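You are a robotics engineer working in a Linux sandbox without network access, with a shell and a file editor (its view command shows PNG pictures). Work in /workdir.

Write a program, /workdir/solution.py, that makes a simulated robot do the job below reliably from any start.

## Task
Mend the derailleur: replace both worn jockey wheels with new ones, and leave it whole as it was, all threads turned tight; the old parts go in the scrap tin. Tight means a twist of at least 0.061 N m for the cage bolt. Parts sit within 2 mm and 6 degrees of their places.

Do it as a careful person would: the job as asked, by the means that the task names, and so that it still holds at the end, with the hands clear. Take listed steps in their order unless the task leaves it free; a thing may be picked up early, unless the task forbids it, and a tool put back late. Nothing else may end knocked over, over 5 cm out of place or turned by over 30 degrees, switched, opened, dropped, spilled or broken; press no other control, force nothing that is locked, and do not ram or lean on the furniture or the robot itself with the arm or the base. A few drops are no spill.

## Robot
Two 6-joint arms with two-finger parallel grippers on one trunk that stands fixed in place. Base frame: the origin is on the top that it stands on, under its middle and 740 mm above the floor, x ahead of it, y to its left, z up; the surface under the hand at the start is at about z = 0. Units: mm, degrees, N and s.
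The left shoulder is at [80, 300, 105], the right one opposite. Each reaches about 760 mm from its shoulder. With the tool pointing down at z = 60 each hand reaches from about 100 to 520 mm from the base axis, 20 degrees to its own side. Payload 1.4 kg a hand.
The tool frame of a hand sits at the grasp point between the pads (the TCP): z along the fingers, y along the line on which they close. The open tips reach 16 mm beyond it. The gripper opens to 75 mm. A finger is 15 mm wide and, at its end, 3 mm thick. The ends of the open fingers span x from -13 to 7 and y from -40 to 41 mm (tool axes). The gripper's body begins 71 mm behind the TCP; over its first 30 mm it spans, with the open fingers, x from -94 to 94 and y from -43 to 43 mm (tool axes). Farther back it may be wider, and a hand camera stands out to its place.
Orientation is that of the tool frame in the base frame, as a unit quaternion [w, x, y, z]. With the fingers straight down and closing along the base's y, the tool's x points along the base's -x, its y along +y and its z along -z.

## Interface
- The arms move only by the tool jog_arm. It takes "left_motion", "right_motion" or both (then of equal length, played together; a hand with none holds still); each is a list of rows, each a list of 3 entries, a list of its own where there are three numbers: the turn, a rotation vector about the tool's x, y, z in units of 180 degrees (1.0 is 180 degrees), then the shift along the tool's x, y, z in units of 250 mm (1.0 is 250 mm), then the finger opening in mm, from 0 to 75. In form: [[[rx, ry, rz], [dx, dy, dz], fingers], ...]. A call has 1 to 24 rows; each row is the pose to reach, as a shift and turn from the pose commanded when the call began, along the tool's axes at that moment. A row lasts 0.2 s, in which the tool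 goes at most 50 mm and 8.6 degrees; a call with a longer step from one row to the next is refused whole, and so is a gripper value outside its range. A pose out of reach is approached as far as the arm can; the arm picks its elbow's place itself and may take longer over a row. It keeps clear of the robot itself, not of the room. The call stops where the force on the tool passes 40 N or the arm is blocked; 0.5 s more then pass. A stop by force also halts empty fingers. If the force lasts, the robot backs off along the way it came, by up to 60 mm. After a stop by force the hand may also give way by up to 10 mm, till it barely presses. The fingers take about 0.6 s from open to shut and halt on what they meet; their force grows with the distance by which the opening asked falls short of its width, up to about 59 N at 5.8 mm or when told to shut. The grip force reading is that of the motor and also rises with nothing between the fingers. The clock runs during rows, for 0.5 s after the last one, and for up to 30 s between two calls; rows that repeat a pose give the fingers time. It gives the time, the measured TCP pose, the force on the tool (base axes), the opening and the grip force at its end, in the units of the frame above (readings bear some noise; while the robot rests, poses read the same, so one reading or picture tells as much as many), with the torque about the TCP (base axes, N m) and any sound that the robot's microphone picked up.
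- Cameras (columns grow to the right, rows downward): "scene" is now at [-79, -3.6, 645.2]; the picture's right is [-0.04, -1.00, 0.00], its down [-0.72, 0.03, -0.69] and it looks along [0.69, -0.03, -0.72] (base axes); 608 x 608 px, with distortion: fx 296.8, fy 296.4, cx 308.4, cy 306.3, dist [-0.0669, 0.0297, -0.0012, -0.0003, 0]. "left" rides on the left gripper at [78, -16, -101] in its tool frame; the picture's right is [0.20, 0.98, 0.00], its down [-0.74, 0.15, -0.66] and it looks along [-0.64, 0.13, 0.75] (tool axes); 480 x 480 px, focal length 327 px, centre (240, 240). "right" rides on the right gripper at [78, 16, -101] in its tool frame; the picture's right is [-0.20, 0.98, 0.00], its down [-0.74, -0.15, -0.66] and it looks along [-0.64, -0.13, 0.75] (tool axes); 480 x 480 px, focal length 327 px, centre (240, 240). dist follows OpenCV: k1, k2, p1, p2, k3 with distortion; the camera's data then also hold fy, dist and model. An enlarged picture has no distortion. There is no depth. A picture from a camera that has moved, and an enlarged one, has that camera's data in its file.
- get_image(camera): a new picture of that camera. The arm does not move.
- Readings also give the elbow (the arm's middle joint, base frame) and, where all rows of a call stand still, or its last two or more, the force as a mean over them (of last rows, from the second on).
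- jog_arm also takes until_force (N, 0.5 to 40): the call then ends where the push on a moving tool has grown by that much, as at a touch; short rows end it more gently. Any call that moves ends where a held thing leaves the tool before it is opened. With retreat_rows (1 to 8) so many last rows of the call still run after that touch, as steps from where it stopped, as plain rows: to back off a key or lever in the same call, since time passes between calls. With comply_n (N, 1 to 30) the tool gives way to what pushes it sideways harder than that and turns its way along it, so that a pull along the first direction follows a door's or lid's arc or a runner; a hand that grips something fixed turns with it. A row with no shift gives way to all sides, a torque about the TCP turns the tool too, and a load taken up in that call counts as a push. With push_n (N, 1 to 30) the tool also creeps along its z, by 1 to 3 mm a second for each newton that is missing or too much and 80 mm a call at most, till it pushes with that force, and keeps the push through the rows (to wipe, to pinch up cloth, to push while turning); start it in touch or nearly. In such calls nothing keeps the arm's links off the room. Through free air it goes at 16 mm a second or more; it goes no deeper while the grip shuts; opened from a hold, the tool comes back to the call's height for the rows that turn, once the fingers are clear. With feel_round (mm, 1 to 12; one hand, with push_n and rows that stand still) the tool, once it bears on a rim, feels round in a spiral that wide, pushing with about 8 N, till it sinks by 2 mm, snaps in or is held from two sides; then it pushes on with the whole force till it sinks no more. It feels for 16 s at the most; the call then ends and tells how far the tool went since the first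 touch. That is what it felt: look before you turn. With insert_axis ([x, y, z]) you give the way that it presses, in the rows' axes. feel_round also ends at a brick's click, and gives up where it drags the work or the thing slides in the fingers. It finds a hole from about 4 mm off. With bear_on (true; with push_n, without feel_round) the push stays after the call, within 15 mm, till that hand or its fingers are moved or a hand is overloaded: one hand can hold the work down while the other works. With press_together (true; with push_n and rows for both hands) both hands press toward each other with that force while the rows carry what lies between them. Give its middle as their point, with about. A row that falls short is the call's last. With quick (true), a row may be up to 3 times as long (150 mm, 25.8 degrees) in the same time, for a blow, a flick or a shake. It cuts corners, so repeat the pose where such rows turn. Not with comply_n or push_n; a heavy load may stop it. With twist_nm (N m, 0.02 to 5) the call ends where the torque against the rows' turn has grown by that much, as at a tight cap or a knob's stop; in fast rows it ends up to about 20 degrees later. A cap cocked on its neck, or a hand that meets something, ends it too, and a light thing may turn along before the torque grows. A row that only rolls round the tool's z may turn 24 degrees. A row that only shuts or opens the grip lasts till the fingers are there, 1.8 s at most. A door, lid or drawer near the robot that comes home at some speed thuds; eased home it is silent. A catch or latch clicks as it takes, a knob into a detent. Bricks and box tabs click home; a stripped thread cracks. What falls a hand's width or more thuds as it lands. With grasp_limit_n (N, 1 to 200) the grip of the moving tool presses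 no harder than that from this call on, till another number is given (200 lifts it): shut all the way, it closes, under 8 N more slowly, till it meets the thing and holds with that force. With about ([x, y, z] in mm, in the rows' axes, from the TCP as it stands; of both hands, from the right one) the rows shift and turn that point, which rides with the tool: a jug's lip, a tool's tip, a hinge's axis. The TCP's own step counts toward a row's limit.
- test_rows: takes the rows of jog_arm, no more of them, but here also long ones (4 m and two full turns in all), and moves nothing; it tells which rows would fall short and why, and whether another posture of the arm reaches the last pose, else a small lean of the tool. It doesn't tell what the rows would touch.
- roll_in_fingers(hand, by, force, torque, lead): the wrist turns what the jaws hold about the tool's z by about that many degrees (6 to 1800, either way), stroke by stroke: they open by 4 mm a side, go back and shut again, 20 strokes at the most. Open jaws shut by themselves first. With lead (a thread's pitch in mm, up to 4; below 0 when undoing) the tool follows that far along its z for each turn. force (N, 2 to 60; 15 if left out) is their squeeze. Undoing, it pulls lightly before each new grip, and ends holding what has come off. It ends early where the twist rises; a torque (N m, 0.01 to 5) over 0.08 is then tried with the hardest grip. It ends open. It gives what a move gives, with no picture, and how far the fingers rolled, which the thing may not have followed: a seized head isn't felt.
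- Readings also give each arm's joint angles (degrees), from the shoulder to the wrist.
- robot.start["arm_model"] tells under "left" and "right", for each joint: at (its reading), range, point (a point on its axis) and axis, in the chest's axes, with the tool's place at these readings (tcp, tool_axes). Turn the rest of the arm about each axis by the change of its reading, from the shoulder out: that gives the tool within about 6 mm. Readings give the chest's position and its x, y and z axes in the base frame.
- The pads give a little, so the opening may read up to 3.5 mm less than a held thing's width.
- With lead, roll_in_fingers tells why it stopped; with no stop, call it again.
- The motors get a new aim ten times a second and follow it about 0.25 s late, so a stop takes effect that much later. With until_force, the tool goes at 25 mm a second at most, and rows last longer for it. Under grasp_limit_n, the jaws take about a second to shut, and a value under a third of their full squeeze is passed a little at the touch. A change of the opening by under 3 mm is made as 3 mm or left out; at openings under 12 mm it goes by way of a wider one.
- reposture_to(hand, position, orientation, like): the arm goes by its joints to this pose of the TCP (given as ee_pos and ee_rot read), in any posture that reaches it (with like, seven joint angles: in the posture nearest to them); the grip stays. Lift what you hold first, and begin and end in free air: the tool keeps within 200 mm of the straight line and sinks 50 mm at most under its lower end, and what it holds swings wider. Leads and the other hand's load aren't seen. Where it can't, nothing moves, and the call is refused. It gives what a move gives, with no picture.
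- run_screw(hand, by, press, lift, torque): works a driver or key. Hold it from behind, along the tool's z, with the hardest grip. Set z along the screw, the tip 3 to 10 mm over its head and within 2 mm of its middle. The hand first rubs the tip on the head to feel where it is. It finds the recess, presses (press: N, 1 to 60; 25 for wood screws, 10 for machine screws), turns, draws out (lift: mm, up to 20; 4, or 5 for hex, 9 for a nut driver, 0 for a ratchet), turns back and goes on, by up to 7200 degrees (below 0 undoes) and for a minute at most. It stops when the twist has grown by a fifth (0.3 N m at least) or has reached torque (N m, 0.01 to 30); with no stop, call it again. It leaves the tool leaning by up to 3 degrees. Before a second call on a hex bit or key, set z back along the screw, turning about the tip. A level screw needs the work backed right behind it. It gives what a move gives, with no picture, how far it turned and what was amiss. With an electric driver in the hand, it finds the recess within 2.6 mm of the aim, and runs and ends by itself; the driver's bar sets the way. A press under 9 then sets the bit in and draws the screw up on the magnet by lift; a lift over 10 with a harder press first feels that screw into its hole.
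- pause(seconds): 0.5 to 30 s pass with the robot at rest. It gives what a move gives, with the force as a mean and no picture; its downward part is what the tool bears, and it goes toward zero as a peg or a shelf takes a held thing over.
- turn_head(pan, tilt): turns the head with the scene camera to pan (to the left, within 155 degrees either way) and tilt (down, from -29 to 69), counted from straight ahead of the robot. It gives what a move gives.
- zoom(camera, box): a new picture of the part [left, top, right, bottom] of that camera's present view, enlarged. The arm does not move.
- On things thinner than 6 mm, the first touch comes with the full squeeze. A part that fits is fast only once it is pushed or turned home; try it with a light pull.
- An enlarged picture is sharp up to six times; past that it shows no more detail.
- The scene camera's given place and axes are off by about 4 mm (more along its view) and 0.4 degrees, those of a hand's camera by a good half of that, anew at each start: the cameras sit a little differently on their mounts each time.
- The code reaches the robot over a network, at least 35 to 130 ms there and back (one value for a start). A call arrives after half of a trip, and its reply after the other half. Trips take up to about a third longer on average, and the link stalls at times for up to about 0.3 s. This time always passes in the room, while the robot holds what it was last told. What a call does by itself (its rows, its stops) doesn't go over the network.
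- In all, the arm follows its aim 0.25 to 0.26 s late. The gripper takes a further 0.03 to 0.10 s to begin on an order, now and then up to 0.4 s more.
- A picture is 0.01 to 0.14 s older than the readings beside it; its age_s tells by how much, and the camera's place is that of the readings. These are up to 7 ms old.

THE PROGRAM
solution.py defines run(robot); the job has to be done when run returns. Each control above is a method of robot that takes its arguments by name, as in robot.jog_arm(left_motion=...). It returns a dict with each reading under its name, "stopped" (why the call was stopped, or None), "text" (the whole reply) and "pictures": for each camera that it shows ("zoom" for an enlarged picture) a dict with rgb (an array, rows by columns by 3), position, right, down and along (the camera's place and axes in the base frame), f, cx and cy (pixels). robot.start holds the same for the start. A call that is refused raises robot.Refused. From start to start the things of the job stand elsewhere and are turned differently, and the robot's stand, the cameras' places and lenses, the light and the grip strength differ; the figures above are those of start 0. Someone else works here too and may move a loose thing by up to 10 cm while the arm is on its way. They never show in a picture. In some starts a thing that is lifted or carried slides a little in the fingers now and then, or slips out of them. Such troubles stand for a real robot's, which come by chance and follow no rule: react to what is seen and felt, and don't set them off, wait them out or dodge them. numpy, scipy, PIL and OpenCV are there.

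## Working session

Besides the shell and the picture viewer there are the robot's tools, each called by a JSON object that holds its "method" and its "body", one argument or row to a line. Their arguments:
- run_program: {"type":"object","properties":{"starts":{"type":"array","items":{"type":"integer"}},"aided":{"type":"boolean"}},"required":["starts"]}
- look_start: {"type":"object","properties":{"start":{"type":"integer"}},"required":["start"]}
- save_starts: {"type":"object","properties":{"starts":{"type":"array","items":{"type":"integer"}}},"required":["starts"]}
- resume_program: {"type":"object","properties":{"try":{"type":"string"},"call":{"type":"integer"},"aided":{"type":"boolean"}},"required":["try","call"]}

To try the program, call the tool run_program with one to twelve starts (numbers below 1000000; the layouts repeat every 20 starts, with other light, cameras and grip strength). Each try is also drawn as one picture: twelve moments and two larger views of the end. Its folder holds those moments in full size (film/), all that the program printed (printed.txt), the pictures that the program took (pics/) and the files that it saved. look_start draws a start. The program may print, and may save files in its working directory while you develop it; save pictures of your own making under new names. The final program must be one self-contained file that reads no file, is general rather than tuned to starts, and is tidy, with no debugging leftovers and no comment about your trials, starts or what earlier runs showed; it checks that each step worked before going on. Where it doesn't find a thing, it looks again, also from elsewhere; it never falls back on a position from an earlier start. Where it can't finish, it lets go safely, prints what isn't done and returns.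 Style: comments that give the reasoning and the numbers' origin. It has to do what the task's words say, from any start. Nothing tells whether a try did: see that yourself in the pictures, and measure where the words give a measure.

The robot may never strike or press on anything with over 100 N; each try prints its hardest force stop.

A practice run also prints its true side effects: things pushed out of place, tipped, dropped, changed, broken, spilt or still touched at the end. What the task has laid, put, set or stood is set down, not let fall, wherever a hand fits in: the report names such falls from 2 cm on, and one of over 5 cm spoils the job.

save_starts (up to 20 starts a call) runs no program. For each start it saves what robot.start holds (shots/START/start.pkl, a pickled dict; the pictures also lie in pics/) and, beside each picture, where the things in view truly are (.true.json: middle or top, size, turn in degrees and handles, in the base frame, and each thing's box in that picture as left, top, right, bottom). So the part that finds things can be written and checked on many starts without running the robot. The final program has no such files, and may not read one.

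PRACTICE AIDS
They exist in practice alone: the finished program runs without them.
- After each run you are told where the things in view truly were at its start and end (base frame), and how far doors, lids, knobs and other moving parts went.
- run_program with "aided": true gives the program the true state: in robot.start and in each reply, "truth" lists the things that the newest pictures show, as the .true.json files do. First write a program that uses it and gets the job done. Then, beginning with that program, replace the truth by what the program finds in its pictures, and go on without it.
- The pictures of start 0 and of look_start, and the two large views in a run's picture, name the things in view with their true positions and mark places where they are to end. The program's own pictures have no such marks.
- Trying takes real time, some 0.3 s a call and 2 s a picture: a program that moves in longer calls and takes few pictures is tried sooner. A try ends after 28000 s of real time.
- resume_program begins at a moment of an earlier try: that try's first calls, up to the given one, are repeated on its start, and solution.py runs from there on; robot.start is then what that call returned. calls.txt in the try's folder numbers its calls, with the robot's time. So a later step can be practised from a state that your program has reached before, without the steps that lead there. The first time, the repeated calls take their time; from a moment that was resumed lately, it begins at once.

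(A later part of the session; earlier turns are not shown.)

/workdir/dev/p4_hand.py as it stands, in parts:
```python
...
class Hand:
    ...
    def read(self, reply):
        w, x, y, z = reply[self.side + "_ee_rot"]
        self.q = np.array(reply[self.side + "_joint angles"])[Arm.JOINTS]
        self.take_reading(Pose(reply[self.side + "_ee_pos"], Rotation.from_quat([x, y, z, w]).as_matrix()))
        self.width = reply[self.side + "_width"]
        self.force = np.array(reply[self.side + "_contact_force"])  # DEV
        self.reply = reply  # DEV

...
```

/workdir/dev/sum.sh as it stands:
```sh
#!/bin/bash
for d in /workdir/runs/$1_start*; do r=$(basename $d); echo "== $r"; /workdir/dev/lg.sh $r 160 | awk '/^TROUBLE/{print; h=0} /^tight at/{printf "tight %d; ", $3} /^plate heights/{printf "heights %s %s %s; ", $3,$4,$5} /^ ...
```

```bash
cd /workdir/dev; cat lg.sh; diff bak3/p6_job.py p6_job.py; diff bak3/p4_hand.py p4_hand.py; diff bak3/p2_model.py p2_model.py
```

```text
#!/bin/bash
sed 's/np.float64//g' /workdir/runs/$1/dev.txt | grep -v "^CHECKPOINT\|^bolt hand" | cut -c1-${2:-200}
61a62
>         self.find_tin()  # with it the board, which may have been moved
73c74,75
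<         hand.travel(hand.at(vec(*place[:2], max(place[2], OVER_TIN)), yaw), opening)
---
>         above, known = vec(*place[:2], max(place[2], OVER_TIN)), self.bench.tin
>         hand.travel(hand.at(above, yaw), opening)
76,78c78,79
<             tin, share = self.bench.see_tin(view, self.bench.tin)
<             moved = norm(tin.p - self.bench.tin.p)
<             if moved > 10:
---
>             tin, share = self.bench.see_tin(view, known)
>             if norm(tin.p - known.p) > 10:  # the hand's camera sees little of it; the head has the last word
80,81c81,86
<                 raise Trouble("the scrap tin seems to have been moved")
<             if share > 0.35:
---
>                 if norm(self.bench.tin.p - known.p) > 8:
>                     raise Trouble("the scrap tin has been moved")
>                 self.use(hand)
>                 hand.travel(hand.at(above, yaw), opening)
>                 self.look(hand)
>             elif share > 0.35:
121,122c126
<         obstacles, outline = self.bench.obstacles(but=[part]), np.vstack([solid.outline for solid in part.kind.hull])
<         outline = np.c_[outline, np.full(len(outline), 8.0)]
---
>         obstacles, outline = self.bench.obstacles(but=[part]), part.kind.outline + up(8)
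164a169,181
>     def seek(self, part):
>         """Looks for a lost wheel or plate: from the hand under its last place, else with the head all over the mat."""
>         hand, part.pose = self.working, self.bench.resting(part)
>         with suppress(Trouble):
>             self.hover(hand, part.pose.p + up(25), hand.bearing(part.pose.p), 75)
>             return self.see(hand, part, 15)
>         self.withdraw()
>         pose, share = find_on_mat(self.bench.survey(), (8, 44) if part.kind is PLATE else (17, 17),
>                                   self.bench.obstacles(but=[part]) + placed(TIN_HULL, self.bench.tin))
>         say("  on the mat", pose.p, pose.yaw, share)  # DEV
>         if share > 0.4:
>             part.pose = pose.shifted(z=MAT_Z + 4)
> 
232c249
<         enough = min(3.3, give + 0.45 * seat.rise)  # chamfers alone let a wheel or a bolt in by up to 2.5 mm
---
>         enough = 1.2 + 0.22 * seat.rise  # a load that tips over the rim, or sits on a chamfer, sinks less
240c257
<             hand.dip(rim[2] - 1.4 * enough - 1.8)
---
>             hand.dip(rim[2] - enough - 2.4)
250,251c267,269
<                 # much for so shallow a seat.  A landing well beside the hole settles it.
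<                 hand.move(over((3.5, 0), 2.5), 25)
---
>                 # much for so shallow a seat.  A landing well beside the hole settles it; along the cage,
>                 # so that the plate does not tip over.
>                 hand.move(over((0, 3.5), 2.5), 25)
254c272
<                 hand.grip.p -= (land((3.5, 0)) - give) * sight / sight[2]
---
>                 hand.grip.p -= (land((0, 3.5)) - give) * sight / sight[2]
304,307c322,327
<         if cost > TOO_DEAR and part.kind is not BOLT:  # no one hand can do it all: the mat is the go-between
<             taker = min(self.hands, key=lambda hand: min(self.approach(hand, part, seat.pose)[0] for seat in seats()))
<             self.move_part(part, self.spots(part, taker))
<             cost, hand, seat, yaw, yaw_there = self.choose(part, seats())
---
>         if cost > TOO_DEAR:
>             least, taker = min(((self.approach(hand, part, seat.pose)[0], hand) for hand in self.hands for seat in seats()),
>                                key=lambda way: way[0])
>             if cost > least + 0.8 * TOO_DEAR:  # no one grip can do it all: the mat is the go-between
>                 self.move_part(part, self.spots(part, taker))
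>                 cost, hand, seat, yaw, yaw_there = self.choose(part, seats())
312c332,333
<                 self.see_post(hand, index)
---
>                 if norm(part.pose.p[:2] - self.bench.posts[index]) > 30:  # or the part itself hides it
>                     self.see_post(hand, index)
41d40
<         self.mount = nominal_mount(side)
43a43,46
>         # The camera's pose in the tool frame: as the robot gives it, and as it truly is.
>         picture = robot.start["pictures"][side]
>         self.given_mount = self.reading.inverse() @ camera_of(picture)
>         self.mount = find_mount(picture, self.given_mount, self.width).pose
147c150
<         self.take_reading(camera_of(picture) @ nominal_mount(self.side).inverse())
---
>         self.take_reading(camera_of(picture) @ self.given_mount.inverse())
43a44
> TIN_BOTTOM = box(-63, 63, -50, 50, 0, TIN_FLOOR, VAGUE)
81a83,86
>     @property
>     def outline(self):
>         return np.array([(x, y, 0) for solid in self.hull for x, y in solid.outline])
> 
128,135d132
< 
< 
< def nominal_mount(side):
<     """A hand camera's pose in its tool frame, as the robot's data sheet gives it."""
<     s = 1 if side == "right" else -1
<     axes = np.array([(-0.2039 * s, 0.979, 0), (-0.7398, -0.1537 * s, -0.6551), (-0.6413, -0.1339 * s, 0.7555)])
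<     return Pose((77.7, 16 * s, -100.7), turn(turn_of(axes.T)))
< 
```

```bash
cd /workdir/dev; ./lg.sh 035_start62 170 | awk '/STEP 8/,/STEP 9/' | head -120
```

```text
STEP 8 fitting the right new wheel [285, 548.9]
choose right new wheel [2.54 1.26] left [-39.35 -36.51  50.  ] ((-37.52427895431606), (-135.08827786737908))
  fit 28 post 0 81 0.92 [-39.67 -36.31  56.  ] yaw 0.0 tilt 0.0 moved [-0.32  0.19  0.  ] [-0.  0.  0.]
choose right new wheel [2.52 1.22] left [-39.67 -36.31  50.  ] ((-37.52427895431606), (-135.10881744788657))
  tin [  47.5 -217.5    9. ] 2.0 0.00 [0. 0. 0.]
  fit 29 right new wheel 247 0.9 [-69.75 144.84  24.5 ] yaw -8.2 tilt 0.1 moved [ 0.25 -0.16 -0.5 ] [ 0.09 -0.09 -8.2 ]
  fit 30 right new wheel 213 0.89 [-69.43 145.18  24.25] yaw -7.9 tilt 0.4 moved [ 0.32  0.34 -0.26] [ 0.13 -0.2   0.34]
holds right new wheel [ 0.43  0.16 11.86] l t 591.3 tip [-69.18 144.74  21.11] yaw -37.7 tilt 0.7 w 46.6 grip 33.2 F [0.9 0.  1.2] T [-0.02, 0.03, 0.02]  
  fit 31 held right new wheel 203 0.84 [-37.87 -33.23  63.48] yaw -105.3 tilt 0.5 moved [-0.15 -0.17 -0.28] [-0.04  0.02  0.05]
   hop right new wheel [0. 0.] [ 0.41 -0.67  0.05] F 0 t 617
   hop right new wheel [0. 0.] [0.11 0.66 0.34] F 1 t 624
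   hop right new wheel [0. 0.] [ 0.4  -0.3   0.08] F 4 t 632
  fit 32 held right new wheel 203 0.88 [-37.54 -34.01  62.02] yaw -101.2 tilt 0.6 moved [-0.07 -0.07 -0.02] [-0.33  0.19  4.03]
   hop right new wheel [0.7 0. ] [1.12 0.63 0.26] F 3 t 644
   hop right new wheel [0.22 0.67] [1.12 1.39 0.31] F 3 t 652
   hop right new wheel [-0.57  0.41] [-0.16  0.13 -0.01] F 1 t 659
   hop right new wheel [-0.57 -0.41] [-0.06  0.63  0.09] F 1 t 667
   hop right new wheel [ 0.22 -0.67] [ 0.99 -0.64  0.19] F 2 t 675
  fit 33 held right new wheel 207 0.88 [-37.8  -34.9   63.07] yaw -100.7 tilt 0.5 moved [-0.01 -0.04  0.13] [-0.16  0.21  0.51]
   hop right new wheel [0. 0.] [-0.21 -0.06  0.05] F 2 t 684
   hop right new wheel [0. 0.] [ 0.4  -0.24  0.03] F 2 t 692
  fit 34 held right new wheel 195 0.87 [-36.87 -35.13  63.35] yaw -100.5 tilt 0.8 moved [-0.07 -0.05  0.  ] [0.1  0.36 0.14]
   hop right new wheel [1.3 0. ] [ 1.23  0.65 -0.28] F 2 t 708
   hop right new wheel [0.92 0.92] [ 0.8   1.29 -0.44] F 1 t 716
   hop right new wheel [0.  1.3] [ 0.71  1.05 -0.37] F 2 t 724
   hop right new wheel [-0.92  0.92] [-1.09  1.13 -0.41] F 2 t 732
   hop right new wheel [-1.3  0. ] [-0.16 -0.22 -0.36] F 1 t 740
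   hop right new wheel [-0.92 -0.92] [-0.41 -0.77 -0.45] F 1 t 747
   hop right new wheel [-0.  -1.3] [-0.03 -1.82 -0.43] F 1 t 755
   hop right new wheel [ 0.92 -0.92] [ 0.73 -0.2  -0.4 ] F 2 t 763
  fit 35 held right new wheel 198 0.86 [-36.02 -34.79  61.53] yaw -100.0 tilt 0.8 moved [-0.02 -0.02  0.26] [0.01 0.52 0.54]
   hop right new wheel [0.7 0. ] [ 1.56 -0.36 -0.31] F 2 t 778
   hop right new wheel [0.22 0.67] [ 0.18  0.42 -0.45] F 2 t 785
   hop right new wheel [-0.57  0.41] [ 0.12  0.78 -0.46] F 1 t 793
   hop right new wheel [-0.57 -0.41] [ 0.18 -0.12 -0.3 ] F 1 t 801
   hop right new wheel [ 0.22 -0.67] [ 0.35 -0.83 -0.24] F 2 t 808
  fit 36 held right new wheel 191 0.86 [-38.02 -33.22  63.  ] yaw -98.8 tilt 1.0 moved [0.35 0.39 0.13] [0.25 0.31 1.3 ]
   hop right new wheel [2. 0.] [ 2.05  1.09 -0.19] F 0 t 820
   hop right new wheel [1.73 1.  ] [ 1.42  1.51 -0.55] F 3 t 827
   hop right new wheel [1.   1.73] [ 1.53  1.71 -0.43] F 2 t 834
   hop right new wheel [0. 2.] [ 0.87  1.31 -0.49] F 1 t 842
   hop right new wheel [-1.    1.73] [-1.11  2.44 -0.58] F 1 t 850
   hop right new wheel [-1.73  1.  ] [-1.54  1.65 -0.77] F 2 t 858
   hop right new wheel [-2.  0.] [-2.02  0.39 -0.51] F 2 t 865
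   hop right new wheel [-1.73 -1.  ] [-1.45 -1.32 -1.42] F 1 t 873
   hop right new wheel [-1.   -1.73] [-1.03 -1.22 -1.01] F 1 t 881
   hop right new wheel [-0. -2.] [-0.01 -2.16 -0.67] F 1 t 888
   hop right new wheel [ 1.   -1.73] [ 1.46 -1.29 -0.58] F 1 t 893
   hop right new wheel [ 1.73 -1.  ] [ 1.86 -1.57 -0.6 ] F 3 t 898
TROUBLE the right new wheel does not go into its place [515, 899.8]
   snapshot [('red jockey wheel', [299.0, -42.0, 60.0], 179.0, 0), ('red jockey wheel', [265.0, 225.0, 25.0], -90.0, 0), ('silver cage plate', [251.0, -221.0, 22.0], -91.
choose right new wheel [0.14 0.07 0.78 0.2  0.07 0.37] left [-105.   15.   13.] (None, (-69.24199950236437))
  tin [  45.  -212.5    9. ] 2.0 0.08 [-2.5  5.   0. ]
  fit 37 held right new wheel 194 0.88 [-102.79   16.81   48.92] yaw -32.9 tilt 1.1 moved [-0.05  0.07  0.47] [-0.37 -0.55 -0.07]
  fit 38 right new wheel 237 0.88 [-103.37   16.79   12.66] yaw -33.2 tilt 0.4 moved [ 0.51  1.46 -0.34] [-0.33 -0.19 -0.01]
DONE right new wheel [-103.37   16.79   12.66] t 918.8 calls 529 [([232.0, 12.0, 13.0], -115.0, 0), ([265.0, 225.0, 25.0], -90.0, 0)]
choose right new wheel [0.9  1.32] right [-39.67 -36.31  50.  ] ((85.67116591222879), (42.32529171801974))
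  fit 39 post 0 88 1.0 [-40.61 -37.13  56.  ] yaw 0.0 tilt 0.0 moved [-0.94 -0.82  0.  ] [ 0. -0.  0.]
choose right new wheel [0.84 1.31] right [-40.61 -37.13  50.  ] ((85.67116591222879), (42.34766444180147))
  tin [  47.5 -217.5    9. ] 2.0 0.00 [0. 0. 0.]
  fit 40 right new wheel 213 0.89 [-103.03   16.77   12.25] yaw -33.4 tilt 0.1 moved [ 0.34 -0.02 -0.42] [ 0.3   0.12 -0.18]
  fit 41 right new wheel 182 0.88 [-103.37   17.03   12.06] yaw -33.1 tilt 0.3 moved [-0.34  0.26 -0.19] [0.29 0.13 0.25]
holds right new wheel [-1.02 -0.01 11.62] r t 955.4 tip [-103.46   16.02    8.68] yaw 85.7 tilt 0.1 w 46.6 grip 32.7 F [-1.5 -1.  -0.3] T [-0.01, 0.01, -0.03]  
  fit 42 held right new wheel 186 0.89 [-40.29 -37.67  64.55] yaw -76.5 tilt 0.1 moved [ 0.11  0.02 -0.05] [0.07 0.09 0.07]
   hop right new wheel [0. 0.] [ 0.06  0.11 -0.46] F 2 t 975
   hop right new wheel [0. 0.] [ 0.46  0.36 -5.1 ] F 0 t 980
  home right new wheel [ 0.79  0.34 -0.37]
  fit 43 right new wheel 215 0.9 [-39.99 -36.71  49.38] yaw -75.7 tilt 0.2 moved [-0.17  0.08 -0.62] [-0.12 -0.1   0.54]
DONE right new wheel [-39.99 -36.71  49.38] t 985.1 calls 571 [([295.0, -41.0, 50.0], -157.0, 0), ([265.0, 225.0, 25.0], -90.0, 0)]
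STEP 9 fitting the left new wheel [571, 985.1]
```

```bash
cd /workdir/dev; ./sum.sh 033; ./lg.sh 033_start52 170 | awk '/STEP 8/,/STEP 10/' | head -90
```

```text
== 033_start42
lcagebo:8; rcagebo:2; TROUBLE the right new wheel does not go into its place [565, 957.8]
TROUBLE the scrap tin seems to have been moved [574, 979.7]
TROUBLE the scrap tin seems to have been moved [582, 1002.4]
TROUBLE the scrap tin seems to have been moved [590, 1024.7]
TROUBLE the scrap tin seems to have been moved [598, 1047.5]
TROUBLE the scrap tin seems to have been moved [606, 1070.1]
TROUBLE the scrap tin seems to have been moved [614, 1093.0]

== 033_start47
lcagebo:2; TROUBLE the fingers do not get down beside the right cage bolt [194, 399.1]
rcagebo:15; rnewwhe:1; lnewwhe:7; cplate[:3; heights [-0.52 -0.59] [-39.37; rcagebo:2; TROUBLE the fingers do not get down beside the left cage bolt [706, 1185.8]
lcagebo:8; tight 47; tight -26; TROUBLE the left hand was stopped in a stroke (stopped in row 3 (left hand): the held thing left the tool; the commanded pose is now the measured one) [897, 155
tight -32; 
== 033_start49
lcagebo:2; rcagebo:1; rnewwhe:3; lnewwhe:5; cplate[:6; heights [-0.96 -0.42] [-39.16; rcagebo:3; lcagebo:8; tight 43; tight -10; 
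== 033_start52
lcagebo:1; rcagebo:1; rnewwhe:11; lnewwhe:11; cplate[:2; heights [0.37 0.31] [-41.03; rcagebo:6; lcagebo:2; tight -28; tight 23; 
== 033_start53
lcagebo:1; rcagebo:1; rnewwhe:1; lnewwhe:1; cplate[:2; heights [-0.96 -0.57] [-40.01; rcagebo:2; lcagebo:2; tight -4; tight 2; 
== 033_start54
lcagebo:1; rcagebo:2; rnewwhe:5; lnewwhe:3; cplate[:2; heights [1.11 1.21] [-38.95; TROUBLE the cage plate did not sit on its posts [498, 867.2]
cplate[:3; heights [1.25 1.29] [-38.81; TROUBLE the cage plate did not sit on its posts [587, 985.5]
cplate[:10; heights [-0.57 0.83] [-39.04; rcagebo:2; lcagebo:2; tight -904; tight -7; 
== 033_start55
lcagebo:1; rcagebo:1; rnewwhe:2; lnewwhe:15; cplate[:7; TROUBLE the cage plate did not stay in its place [538, 918.5]

== 033_start58
lcagebo:1; rcagebo:1; rnewwhe:5; lnewwhe:1; cplate[:2; heights [-0.78 -0.58] [-41.15; rcagebo:2; lcagebo:2; tight -7; tight 27; 
STEP 8 fitting the right new wheel [276, 534.8]
choose right new wheel [0.72 7.27] right [-40.92 -35.14  50.  ] ((58.44312599035615), (39.328770986918215))
  fit 28 post 0 88 1.0 [-41.39 -36.18  56.  ] yaw -0.0 tilt 0.0 moved [-0.47 -1.04  0.  ] [ 0. -0. -0.]
choose right new wheel [0.67 7.32] right [-41.39 -36.18  50.  ] ((58.44312599035615), (39.211278819590405))
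  tin [  47.5 -217.5    9. ] -0.0 0.00 [0. 0. 0.]
  fit 29 right new wheel 241 0.91 [-69.57 145.12  24.63] yaw -8.3 tilt 0.3 moved [ 0.43  0.12 -0.37] [ 0.3  -0.16 -8.33]
  fit 30 right new wheel 178 0.86 [-70.02 145.36  24.5 ] yaw -8.1 tilt 0.5 moved [-0.45  0.24 -0.13] [ 0.14 -0.08  0.27]
holds right new wheel [-0.62 -0.09 11.72] r t 564.4 tip [-70.42 144.89  21.21] yaw 58.5 tilt 0.2 w 47.5 grip 31.9 F [-1.  -2.7 -0.1] T [-0.01, 0.02, -0.01]  
  fit 31 held right new wheel 183 0.88 [-41.75 -36.33  67.07] yaw -27.4 tilt 0.2 moved [-0.03 -0.    0.08] [-0.02  0.08  0.04]
   hop right new wheel [0. 0.] [-0.46 -0.42 -2.46] F 3 t 587
   hop right new wheel [0. 0.] [-0.32  0.2  -2.43] F 3 t 595
   hop right new wheel [0. 0.] [-0.34  0.2  -2.41] F 3 t 599
  fit 32 held right new wheel 197 0.88 [-41.97 -36.5   66.93] yaw -27.1 tilt 3.1 moved [0.03 0.03 0.06] [ 1.88 -2.21  0.08]
   hop right new wheel [0.7 0. ] [ 1.58 -0.22 -3.05] F 1 t 607
   hop right new wheel [0.22 0.67] [ 0.33  1.32 -2.17] F 4 t 615
   hop right new wheel [-0.57  0.41] [-1.41  0.06 -2.2 ] F 3 t 620
   hop right new wheel [-0.57 -0.41] [-0.16 -0.45 -2.2 ] F 3 t 628
   hop right new wheel [ 0.22 -0.67] [ 0.52 -0.92 -2.19] F 3 t 633
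  fit 33 held right new wheel 196 0.87 [-41.42 -34.89  66.55] yaw -27.0 tilt 2.3 moved [ 0.07  0.03 -0.04] [ 1.24 -1.45  0.08]
   hop right new wheel [0. 0.] [ 0.46 -0.58 -2.2 ] F 3 t 650
   hop right new wheel [0. 0.] [-0.25 -0.77 -2.31] F 4 t 658
  fit 34 held right new wheel 178 0.85 [-42.34 -37.59  65.62] yaw -27.2 tilt 0.9 moved [-0.05 -0.01  0.08] [ 0.59 -0.6   0.06]
   hop right new wheel [1.3 0. ] [ 1.    0.42 -6.57] F 1 t 673
  home right new wheel [ 0.63  0.14 -1.22]
  fit 35 right new wheel 234 0.91 [-41.15 -36.04  49.3 ] yaw -26.8 tilt 0.2 moved [-0.38 -0.   -0.7 ] [-0.22  0.04 -0.13]
DONE right new wheel [-41.15 -36.04  49.3 ] t 678.1 calls 377 [([294.0, -141.0, 50.0], -109.0, 0), ([265.0, 125.0, 25.0], -90.0, 0)]
STEP 9 fitting the left new wheel [377, 678.1]
choose left new wheel [0.67 0.86] right [-40.56  36.72  50.  ] ((-26.22536191917473), (54.421324672949595))
  fit 36 post 1 88 1.0 [-41.18  35.56  56.  ] yaw -0.0 tilt 0.0 moved [-0.62 -1.15  0.  ] [ 0. -0. -0.]
choose left new wheel [0.67 0.91] right [-41.18  35.56  50.  ] ((-26.22536191917473), (54.355221609317795))
  tin [  47.5 -217.5    9. ] -0.0 0.00 [0. 0. 0.]
  fit 37 left new wheel 241 0.9 [-69.7  230.22  24.54] yaw -8.2 tilt 0.2 moved [ 0.3   0.22 -0.46] [ 0.19 -0.08 -8.18]
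  fit 38 left new wheel 188 0.88 [-69.11 229.8   24.32] yaw -8.6 tilt 0.4 moved [ 0.59 -0.42 -0.22] [ 0.12 -0.11 -0.42]
holds left new wheel [-1.42 -0.05 12.38] r t 713.1 tip [-70.38 230.5   21.71] yaw -26.2 tilt 0.6 w 47.1 grip 31.9 F [-0.3  0.  -0.1] T [0.03, -0.01, -0.01]  
  fit 39 held left new wheel 195 0.9 [-42.17  35.56  67.14] yaw 72.2 tilt 0.3 moved [ 0.08  0.09 -0.13] [-0.15  0.04 -0.01]
   hop left new wheel [0. 0.] [-0.19  0.19 -1.99] F 1 t 736
   hop left new wheel [0. 0.] [ 0.15  0.1  -2.63] F 3 t 741
   hop left new wheel [0. 0.] [-0.68 -0.84 -2.15] F 3 t 749
  fit 40 held left new wheel 193 0.88 [-42.78  34.45  66.31] yaw 72.0 tilt 0.7 moved [0.02 0.01 0.1 ] [ 0.28 -0.54 -0.03]
   hop left new wheel [0.7 0. ] [ 0.85 -0.19 -2.01] F 2 t 762
   hop left new wheel [0.22 0.67] [-0.    0.75 -2.25] F 2 t 770
   hop left new wheel [-0.57  0.41] [ 0.01  0.45 -2.56] F 2 t 774
   hop left new wheel [-0.57 -0.41] [-1.33 -0.05 -2.55] F 1 t 780
   hop left new wheel [ 0.22 -0.67] [-0.07 -0.69 -2.61] F 1 t 787
  fit 41 held left new wheel 208 0.88 [-42.78  34.35  66.1 ] yaw 71.8 tilt 4.1 moved [ 0.01 -0.01  0.25] [ 2.9  -2.85 -0.23]
   hop left new wheel [0. 0.] [ 1.48  0.1  -2.99] F 0 t 796
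   hop left new wheel [0. 0.] [-0.11 -0.38 -2.16] F 2 t 802
  fit 42 held left new wheel 202 0.87 [-42.8   35.1   65.28] yaw 71.7 tilt 2.7 moved [0.02 0.01 0.07] [ 1.79 -1.77 -0.15]
   hop left new wheel [1.3 0. ] [ 1.97 -0.46 -6.87] F -0 t 814
  home left new wheel [ 0.46  0.33 -0.83]
  fit 43 left new wheel 225 0.9 [-40.85  35.88  49.69] yaw 71.7 tilt 0.1 moved [-0.13 -0.01 -0.31] [-0.01 -0.14 -0.08]
DONE left new wheel [-40.85  35.88  49.69] t 818.8 calls 477 [([294.0, -141.0, 50.0], -109.0, 0), ([294.0, -69.0, 50.0], -10.0, 0)]
STEP 10 putting the cage plate back [477, 818.8]
```

```bash
cd /workdir/dev; cat > hops.py <<'EOF'
import re, sys, glob, numpy as np
np.set_printoptions(precision=2, suppress=True, linewidth=200)
def arrs(l): return [np.array(a.replace(',',' ').split(), float) for a in re.findall(r'\[([-\d\.\se,]+)\]', l)]
for run in sys.argv[2:]:
  for d in sorted(glob.glob('/workdir/runs/%s_start*' % run)):
    L = open(d + '/dev.txt').read().replace('np.float64', '').split('\n')
    hops, post, side, grip, home, yaw = [], None, None, None, None, None
    for l in L:
        if re.match(r'  fit \d+ post', l): post = arrs(l)[0]
        if l.startswith('holds'): side = l.split('] ')[1][0]; grip = arrs(l)[0]
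        if l.startswith('choose') and sys.argv[1] in l:
            m = re.findall(r'\(([-\d\.]+)\)\)$', l); yaw = float(m[0]) if m else yaw
        if l.startswith('   hop') and sys.argv[1] in l: hops.append(arrs(l)[1])
        if l.startswith('  home') and sys.argv[1] in l: home = arrs(l)[0]
        if hops and (l.startswith('DONE') or l.startswith('TROUBLE')):
            h = np.array(hops); fin = arrs(l)[0] if l.startswith('DONE') else None
            print(d.split('/')[-1], side, 'yaw %4.0f' % yaw, 'n %2d' % len(h), 'last', h[-1], 'home', home, 'post', post[:2] if post is not None else None, 'final-post', (fin - post)[:2] if fin is not None and post is not None else 'FAIL', 'rim', np.round(np.median(h[:-1, 2]), 2) if len(h) > 1 else '', 'deepest', h[h[:,2].argmin()] if fin is None else '')
            hops, home = [], None
EOF
python3 hops.py wheel 032 033 035
```

```text
032_start20 r yaw   42 n  1 last [ 0.22 -0.15 -3.03] home [ 0.77  0.16 -0.41] post [-40.95 -36.34] final-post [0.9  0.37] rim  deepest 
032_start20 l yaw -109 n  7 last [-0.88  0.2  -6.49] home [ 0.29  0.07 -0.08] post [-40.2   36.39] final-post [0.28 0.22] rim -1.56 deepest 
032_start21 r yaw   42 n  3 last [ 0.75  0.65 -2.17] home [ 0.55  0.7  -0.32] post [-39.56 -37.35] final-post [0.48 0.55] rim -1.41 deepest 
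032_start21 l yaw -109 n  1 last [-0.03  0.48 -2.93] home [ 0.43  0.02 -0.07] post [-39.99  35.64] final-post [0.39 0.15] rim  deepest 
032_start26 l yaw  -45 n  5 last [ 1.47  1.74 -2.25] home [ 0.63  0.13 -0.42] post [-41.29 -35.64] final-post [0.55 0.14] rim -1.51 deepest 
032_start26 l yaw -112 n 11 last [ 1.77  0.47 -3.59] home [ 0.41 -0.21 -0.45] post [-40.2   36.45] final-post [0.59 0.02] rim -1.52 deepest 
032_start32 r yaw   45 n  1 last [ 0.02 -0.65 -3.22] home [ 0.14  0.1  -0.42] post [-39.63 -36.44] final-post [0.1  0.16] rim  deepest 
032_start32 r yaw   50 n  1 last [-1.21 -0.12 -5.2 ] home [-0.14  0.91 -0.42] post [-39.5   35.46] final-post [-0.23  0.76] rim  deepest 
032_start33 r yaw   43 n 26 last [ 0.7   0.81 -3.74] home [0.38 0.53 2.06] post [-39.75 -37.48] final-post [0.71 0.4 ] rim -1.0 deepest 
032_start33 r yaw   56 n  9 last [ 0.6  -0.28 -3.97] home [0.31 0.73 0.06] post [-40.41  34.68] final-post [0.31 0.79] rim -1.16 deepest 
032_start38 r yaw   45 n  1 last [-0.48  0.66 -3.54] home [ 0.94  0.93 -1.21] post [-39.86 -36.5 ] final-post [0.5  0.46] rim  deepest 
032_start38 l yaw -111 n 16 last [ 0.04 -0.73 -3.51] home [ 0.35  0.13 -0.4 ] post [-40.    36.01] final-post [0.37 0.12] rim -1.4 deepest 
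033_start42 l yaw -136 n 35 last [ 2.01 -1.29 -2.28] home None post [-40.32 -34.86] final-post FAIL rim -2.14 deepest [ 0.55 -0.27 -2.42]
033_start47 l yaw  -41 n  1 last [-0.2   1.07 -5.91] home [ 0.8  -0.18 -0.64] post [-39.6  -36.32] final-post [ 0.73 -0.24] rim  deepest 
033_start47 l yaw -103 n  7 last [-0.64  0.53 -5.35] home [-0.11 -0.49 -0.47] post [-39.49  35.82] final-post [-0.25 -0.5 ] rim -2.18 deepest 
033_start49 l yaw  -42 n  3 last [ 0.02  1.19 -5.46] home [ 1.1   0.01 -0.82] post [-40.   -36.62] final-post [0.81 0.18] rim -2.46 deepest 
033_start49 l yaw -109 n  5 last [-0.28  0.61 -4.41] home [ 0.2  -0.44 -0.81] post [-39.76  35.83] final-post [ 0.2  -0.22] rim -2.37 deepest 
033_start52 r yaw   39 n 11 last [ 1.    0.42 -6.57] home [ 0.63  0.14 -1.22] post [-41.39 -36.18] final-post [0.24 0.14] rim -2.26 deepest 
033_start52 r yaw   54 n 11 last [ 1.97 -0.46 -6.87] home [ 0.46  0.33 -0.83] post [-41.18  35.56] final-post [0.33 0.32] rim -2.4 deepest 
033_start53 r yaw   43 n  1 last [-0.04 -0.04 -6.79] home [ 0.73  0.03 -0.89] post [-40.18 -37.43] final-post [0.69 0.37] rim  deepest 
033_start53 l yaw -110 n  1 last [-0.35  0.15 -5.76] home [ 0.34 -0.33 -0.63] post [-40.16  35.63] final-post [0.31 0.09] rim  deepest 
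033_start54 r yaw   43 n  5 last [ 0.99 -0.11 -6.4 ] home [ 0.53  0.09 -0.16] post [-39.58 -37.58] final-post [0.57 0.22] rim -1.47 deepest 
033_start54 l yaw -109 n  3 last [-0.25  0.92 -4.52] home [ 0.37 -0.03  0.11] post [-40.58  35.1 ] final-post [0.51 0.08] rim -1.78 deepest 
033_start55 r yaw   42 n  2 last [ 0.38 -0.1  -5.33] home [ 0.8   0.52 -1.21] post [-40.3  -37.15] final-post [0.66 0.55] rim -2.04 deepest 
033_start55 l yaw -108 n 15 last [-1.   -0.1  -4.59] home [-0.06 -0.55  0.01] post [-39.98  36.09] final-post [-0.1  -0.74] rim -1.8 deepest 
033_start58 r yaw   45 n  5 last [ 1.21  0.88 -4.71] home [ 0.72  0.68 -0.83] post [-41.39 -36.8 ] final-post [0.31 0.49] rim -2.22 deepest 
033_start58 l yaw -110 n  1 last [ 0.24  1.14 -5.93] home [ 0.46 -0.33 -0.33] post [-40.65  36.35] final-post [ 0.33 -0.26] rim  deepest 
035_start62 l yaw -135 n 35 last [ 1.86 -1.57 -0.6 ] home None post [-39.67 -36.31] final-post FAIL rim -0.38 deepest [-1.45 -1.32 -1.42]
035_start62 r yaw   42 n  2 last [ 0.46  0.36 -5.1 ] home [ 0.79  0.34 -0.37] post [-40.61 -37.13] final-post [0.62 0.42] rim -0.46 deepest 
035_start62 l yaw -109 n 35 last [ 2.75 -1.55  0.58] home None post [-39.99  35.89] final-post FAIL rim 0.46 deepest [-1.21 -1.57 -3.03]
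035_start62 l yaw -103 n 35 last [ 1.7  -1.96  0.21] home None post [-39.57  36.1 ] final-post FAIL rim 0.37 deepest [ 0.17 -1.42 -0.  ]
035_start62 l yaw -109 n 32 last [-1.47 -1.65 -3.25] home [ 0.11 -0.54 -0.74] post [-39.78  35.85] final-post [ 0.28 -0.12] rim -0.16 deepest 
035_start63 l yaw -141 n 13 last [-0.47  1.91 -5.87] home [-0.06 -0.31 -0.55] post [-40.34 -36.61] final-post [ 0.4  -0.25] rim -0.48 deepest 
035_start63 l yaw -109 n 28 last [-1.15  1.94 -5.16] home [-0.19 -0.49 -0.36] post [-39.99  36.09] final-post [0.23 0.07] rim 0.1 deepest 
035_start64 l yaw  -45 n  1 last [ 0.51  0.9  -3.44] home [ 0.93 -0.7  -1.35] post [-41.32 -35.05] final-post [ 0.63 -0.6 ] rim  deepest 
035_start64 l yaw -109 n  5 last [ 0.17  1.79 -3.44] home [ 0.27 -0.86 -0.91] post [-40.16  36.59] final-post [-0.01 -0.46] rim -0.34 deepest 
035_start65 l yaw -135 n 35 last [ 2.55 -0.7   0.16] home None post [-39.67 -35.65] final-post FAIL rim 0.46 deepest [ 1.89 -2.46 -0.25]
035_start65 l yaw -135 n 35 last [ 0.97 -0.99 -0.1 ] home None post [-39.27 -35.62] final-post FAIL rim 0.5 deepest [ 0.89 -1.82 -0.21]
035_start65 l yaw -135 n 32 last [-0.41 -2.25 -6.16] home [-0.   -0.54 -0.6 ] post [-39.13 -35.67] final-post [ 0.31 -0.22] rim -0.05 deepest 
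035_start65 l yaw  -94 n  1 last [-0.11 -1.42 -6.29] home [-0.03  0.37 -0.41] post [-39.17  36.43] final-post [-0.14  0.52] rim  deepest 
035_start68 l yaw -135 n 35 last [ 1.72 -1.77 -0.17] home None post [-39.98 -35.22] final-post FAIL rim -0.18 deepest [-0.2   1.37 -0.53]
035_start68 r yaw   43 n  1 last [ 0.86  0.26 -4.65] home [ 1.04  0.45 -1.03] post [-41.36 -36.61] final-post [0.71 0.34] rim  deepest 
035_start68 l yaw -109 n 15 last [-1.93  1.42 -5.41] home [ 0.52 -0.73 -0.45] post [-40.32  36.52] final-post [ 0.22 -0.17] rim 0.3 deepest 
035_start70 l yaw  -41 n  8 last [ 1.66 -0.34 -4.74] home [ 0.84 -0.01 -1.14] post [-40.4  -36.28] final-post [0.55 0.28] rim -0.52 deepest 
035_start70 l yaw -110 n 35 last [ 2.06 -0.33 -0.33] home None post [-40.21  36.37] final-post FAIL rim -0.32 deepest [-0.48 -1.86 -0.68]
035_start70 l yaw -110 n 35 last [ 1.64 -1.2  -0.1 ] home None post [-39.95  36.46] final-post FAIL rim -0.08 deepest [-0.64  0.36 -0.6 ]
035_start70 l yaw -100 n 35 last [ 1.25 -0.46 -0.62] home None post [-39.7   36.56] final-post FAIL rim -0.22 deepest [-0.5  -1.23 -0.98]
035_start70 l yaw -110 n 35 last [ 2.05 -0.84 -0.6 ] home None post [-39.92  36.49] final-post FAIL rim -0.26 deepest [ 1.07 -2.74 -1.08]
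035_start71 l yaw -136 n  4 last [ 2.26  0.5  -5.72] home [-0.58 -0.3  -0.87] post [-40.43 -35.81] final-post [-0.61 -0.13] rim -0.48 deepest 
035_start71 l yaw -109 n 35 last [ 1.43 -2.03 -1.1 ] home None post [-40.26  36.53] final-post FAIL rim -0.6 deepest [ 0.12 -3.09 -1.15]
035_start71 l yaw -109 n 35 last [ 0.46 -2.08 -0.73] home None post [-40.17  36.61] final-post FAIL rim -0.48 deepest [ 0.38 -0.74 -0.88]
035_start71 l yaw -109 n 25 last [ 2.6   0.93 -5.48] home [ 0.11 -0.8  -0.83] post [-39.93  36.48] final-post [ 0.21 -0.55] rim -0.52 deepest 
035_start74 r yaw   43 n  1 last [ 0.71  0.14 -4.52] home [ 0.75 -0.05 -0.78] post [-41.16 -36.87] final-post [ 0.57 -0.07] rim  deepest 
035_start74 l yaw -110 n 35 last [ 2.06  0.02 -0.12] home None post [-40.37  36.33] final-post FAIL rim -0.04 deepest [-0.55 -1.68 -0.36]
035_start74 l yaw -110 n 31 last [-1.83  0.78 -3.8 ] home [ 0.27 -0.7  -0.78] post [-40.1   36.31] final-post [ 0.46 -0.29] rim -0.16 deepest 
035_start75 r yaw   42 n  1 last [-0.48 -0.28 -6.79] home [ 0.66  0.2  -0.87] post [-40.31 -36.73] final-post [ 0.86 -0.63] rim  deepest 
035_start75 l yaw -109 n 34 last [ 1.47 -1.38 -7.25] home [ 0.3  -0.77 -1.41] post [-39.97  36.51] final-post [ 0.46 -0.5 ] rim -0.74 deepest 
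035_start77 l yaw  -42 n  1 last [ 0.57 -0.18 -3.6 ] home [ 0.4  -0.38 -0.93] post [-39.79 -36.51] final-post [ 0.17 -0.35] rim  deepest 
035_start77 l yaw -109 n 17 last [ 0.47 -1.48 -3.82] home [-0.29 -0.49 -0.58] post [-39.82  35.72] final-post [-0.33 -0.41] rim -0.08 deepest 
035_start79 l yaw  -45 n 17 last [-0.37 -1.23 -6.8 ] home [ 0.56 -1.05  0.06] post [-40.11 -35.71] final-post [ 0.31 -0.98] rim -0.58 deepest 
035_start79 l yaw -103 n 35 last [ 1.97 -1.23 -0.13] home None post [-39.39  36.7 ] final-post FAIL rim 0.04 deepest [-1.59  0.21 -0.27]
035_start79 l yaw -108 n 32 last [-1.63 -1.99 -5.25] home [ 0.08 -0.73 -0.34] post [-39.83  36.3 ] final-post [ 0.11 -0.55] rim 0.11 deepest 
```

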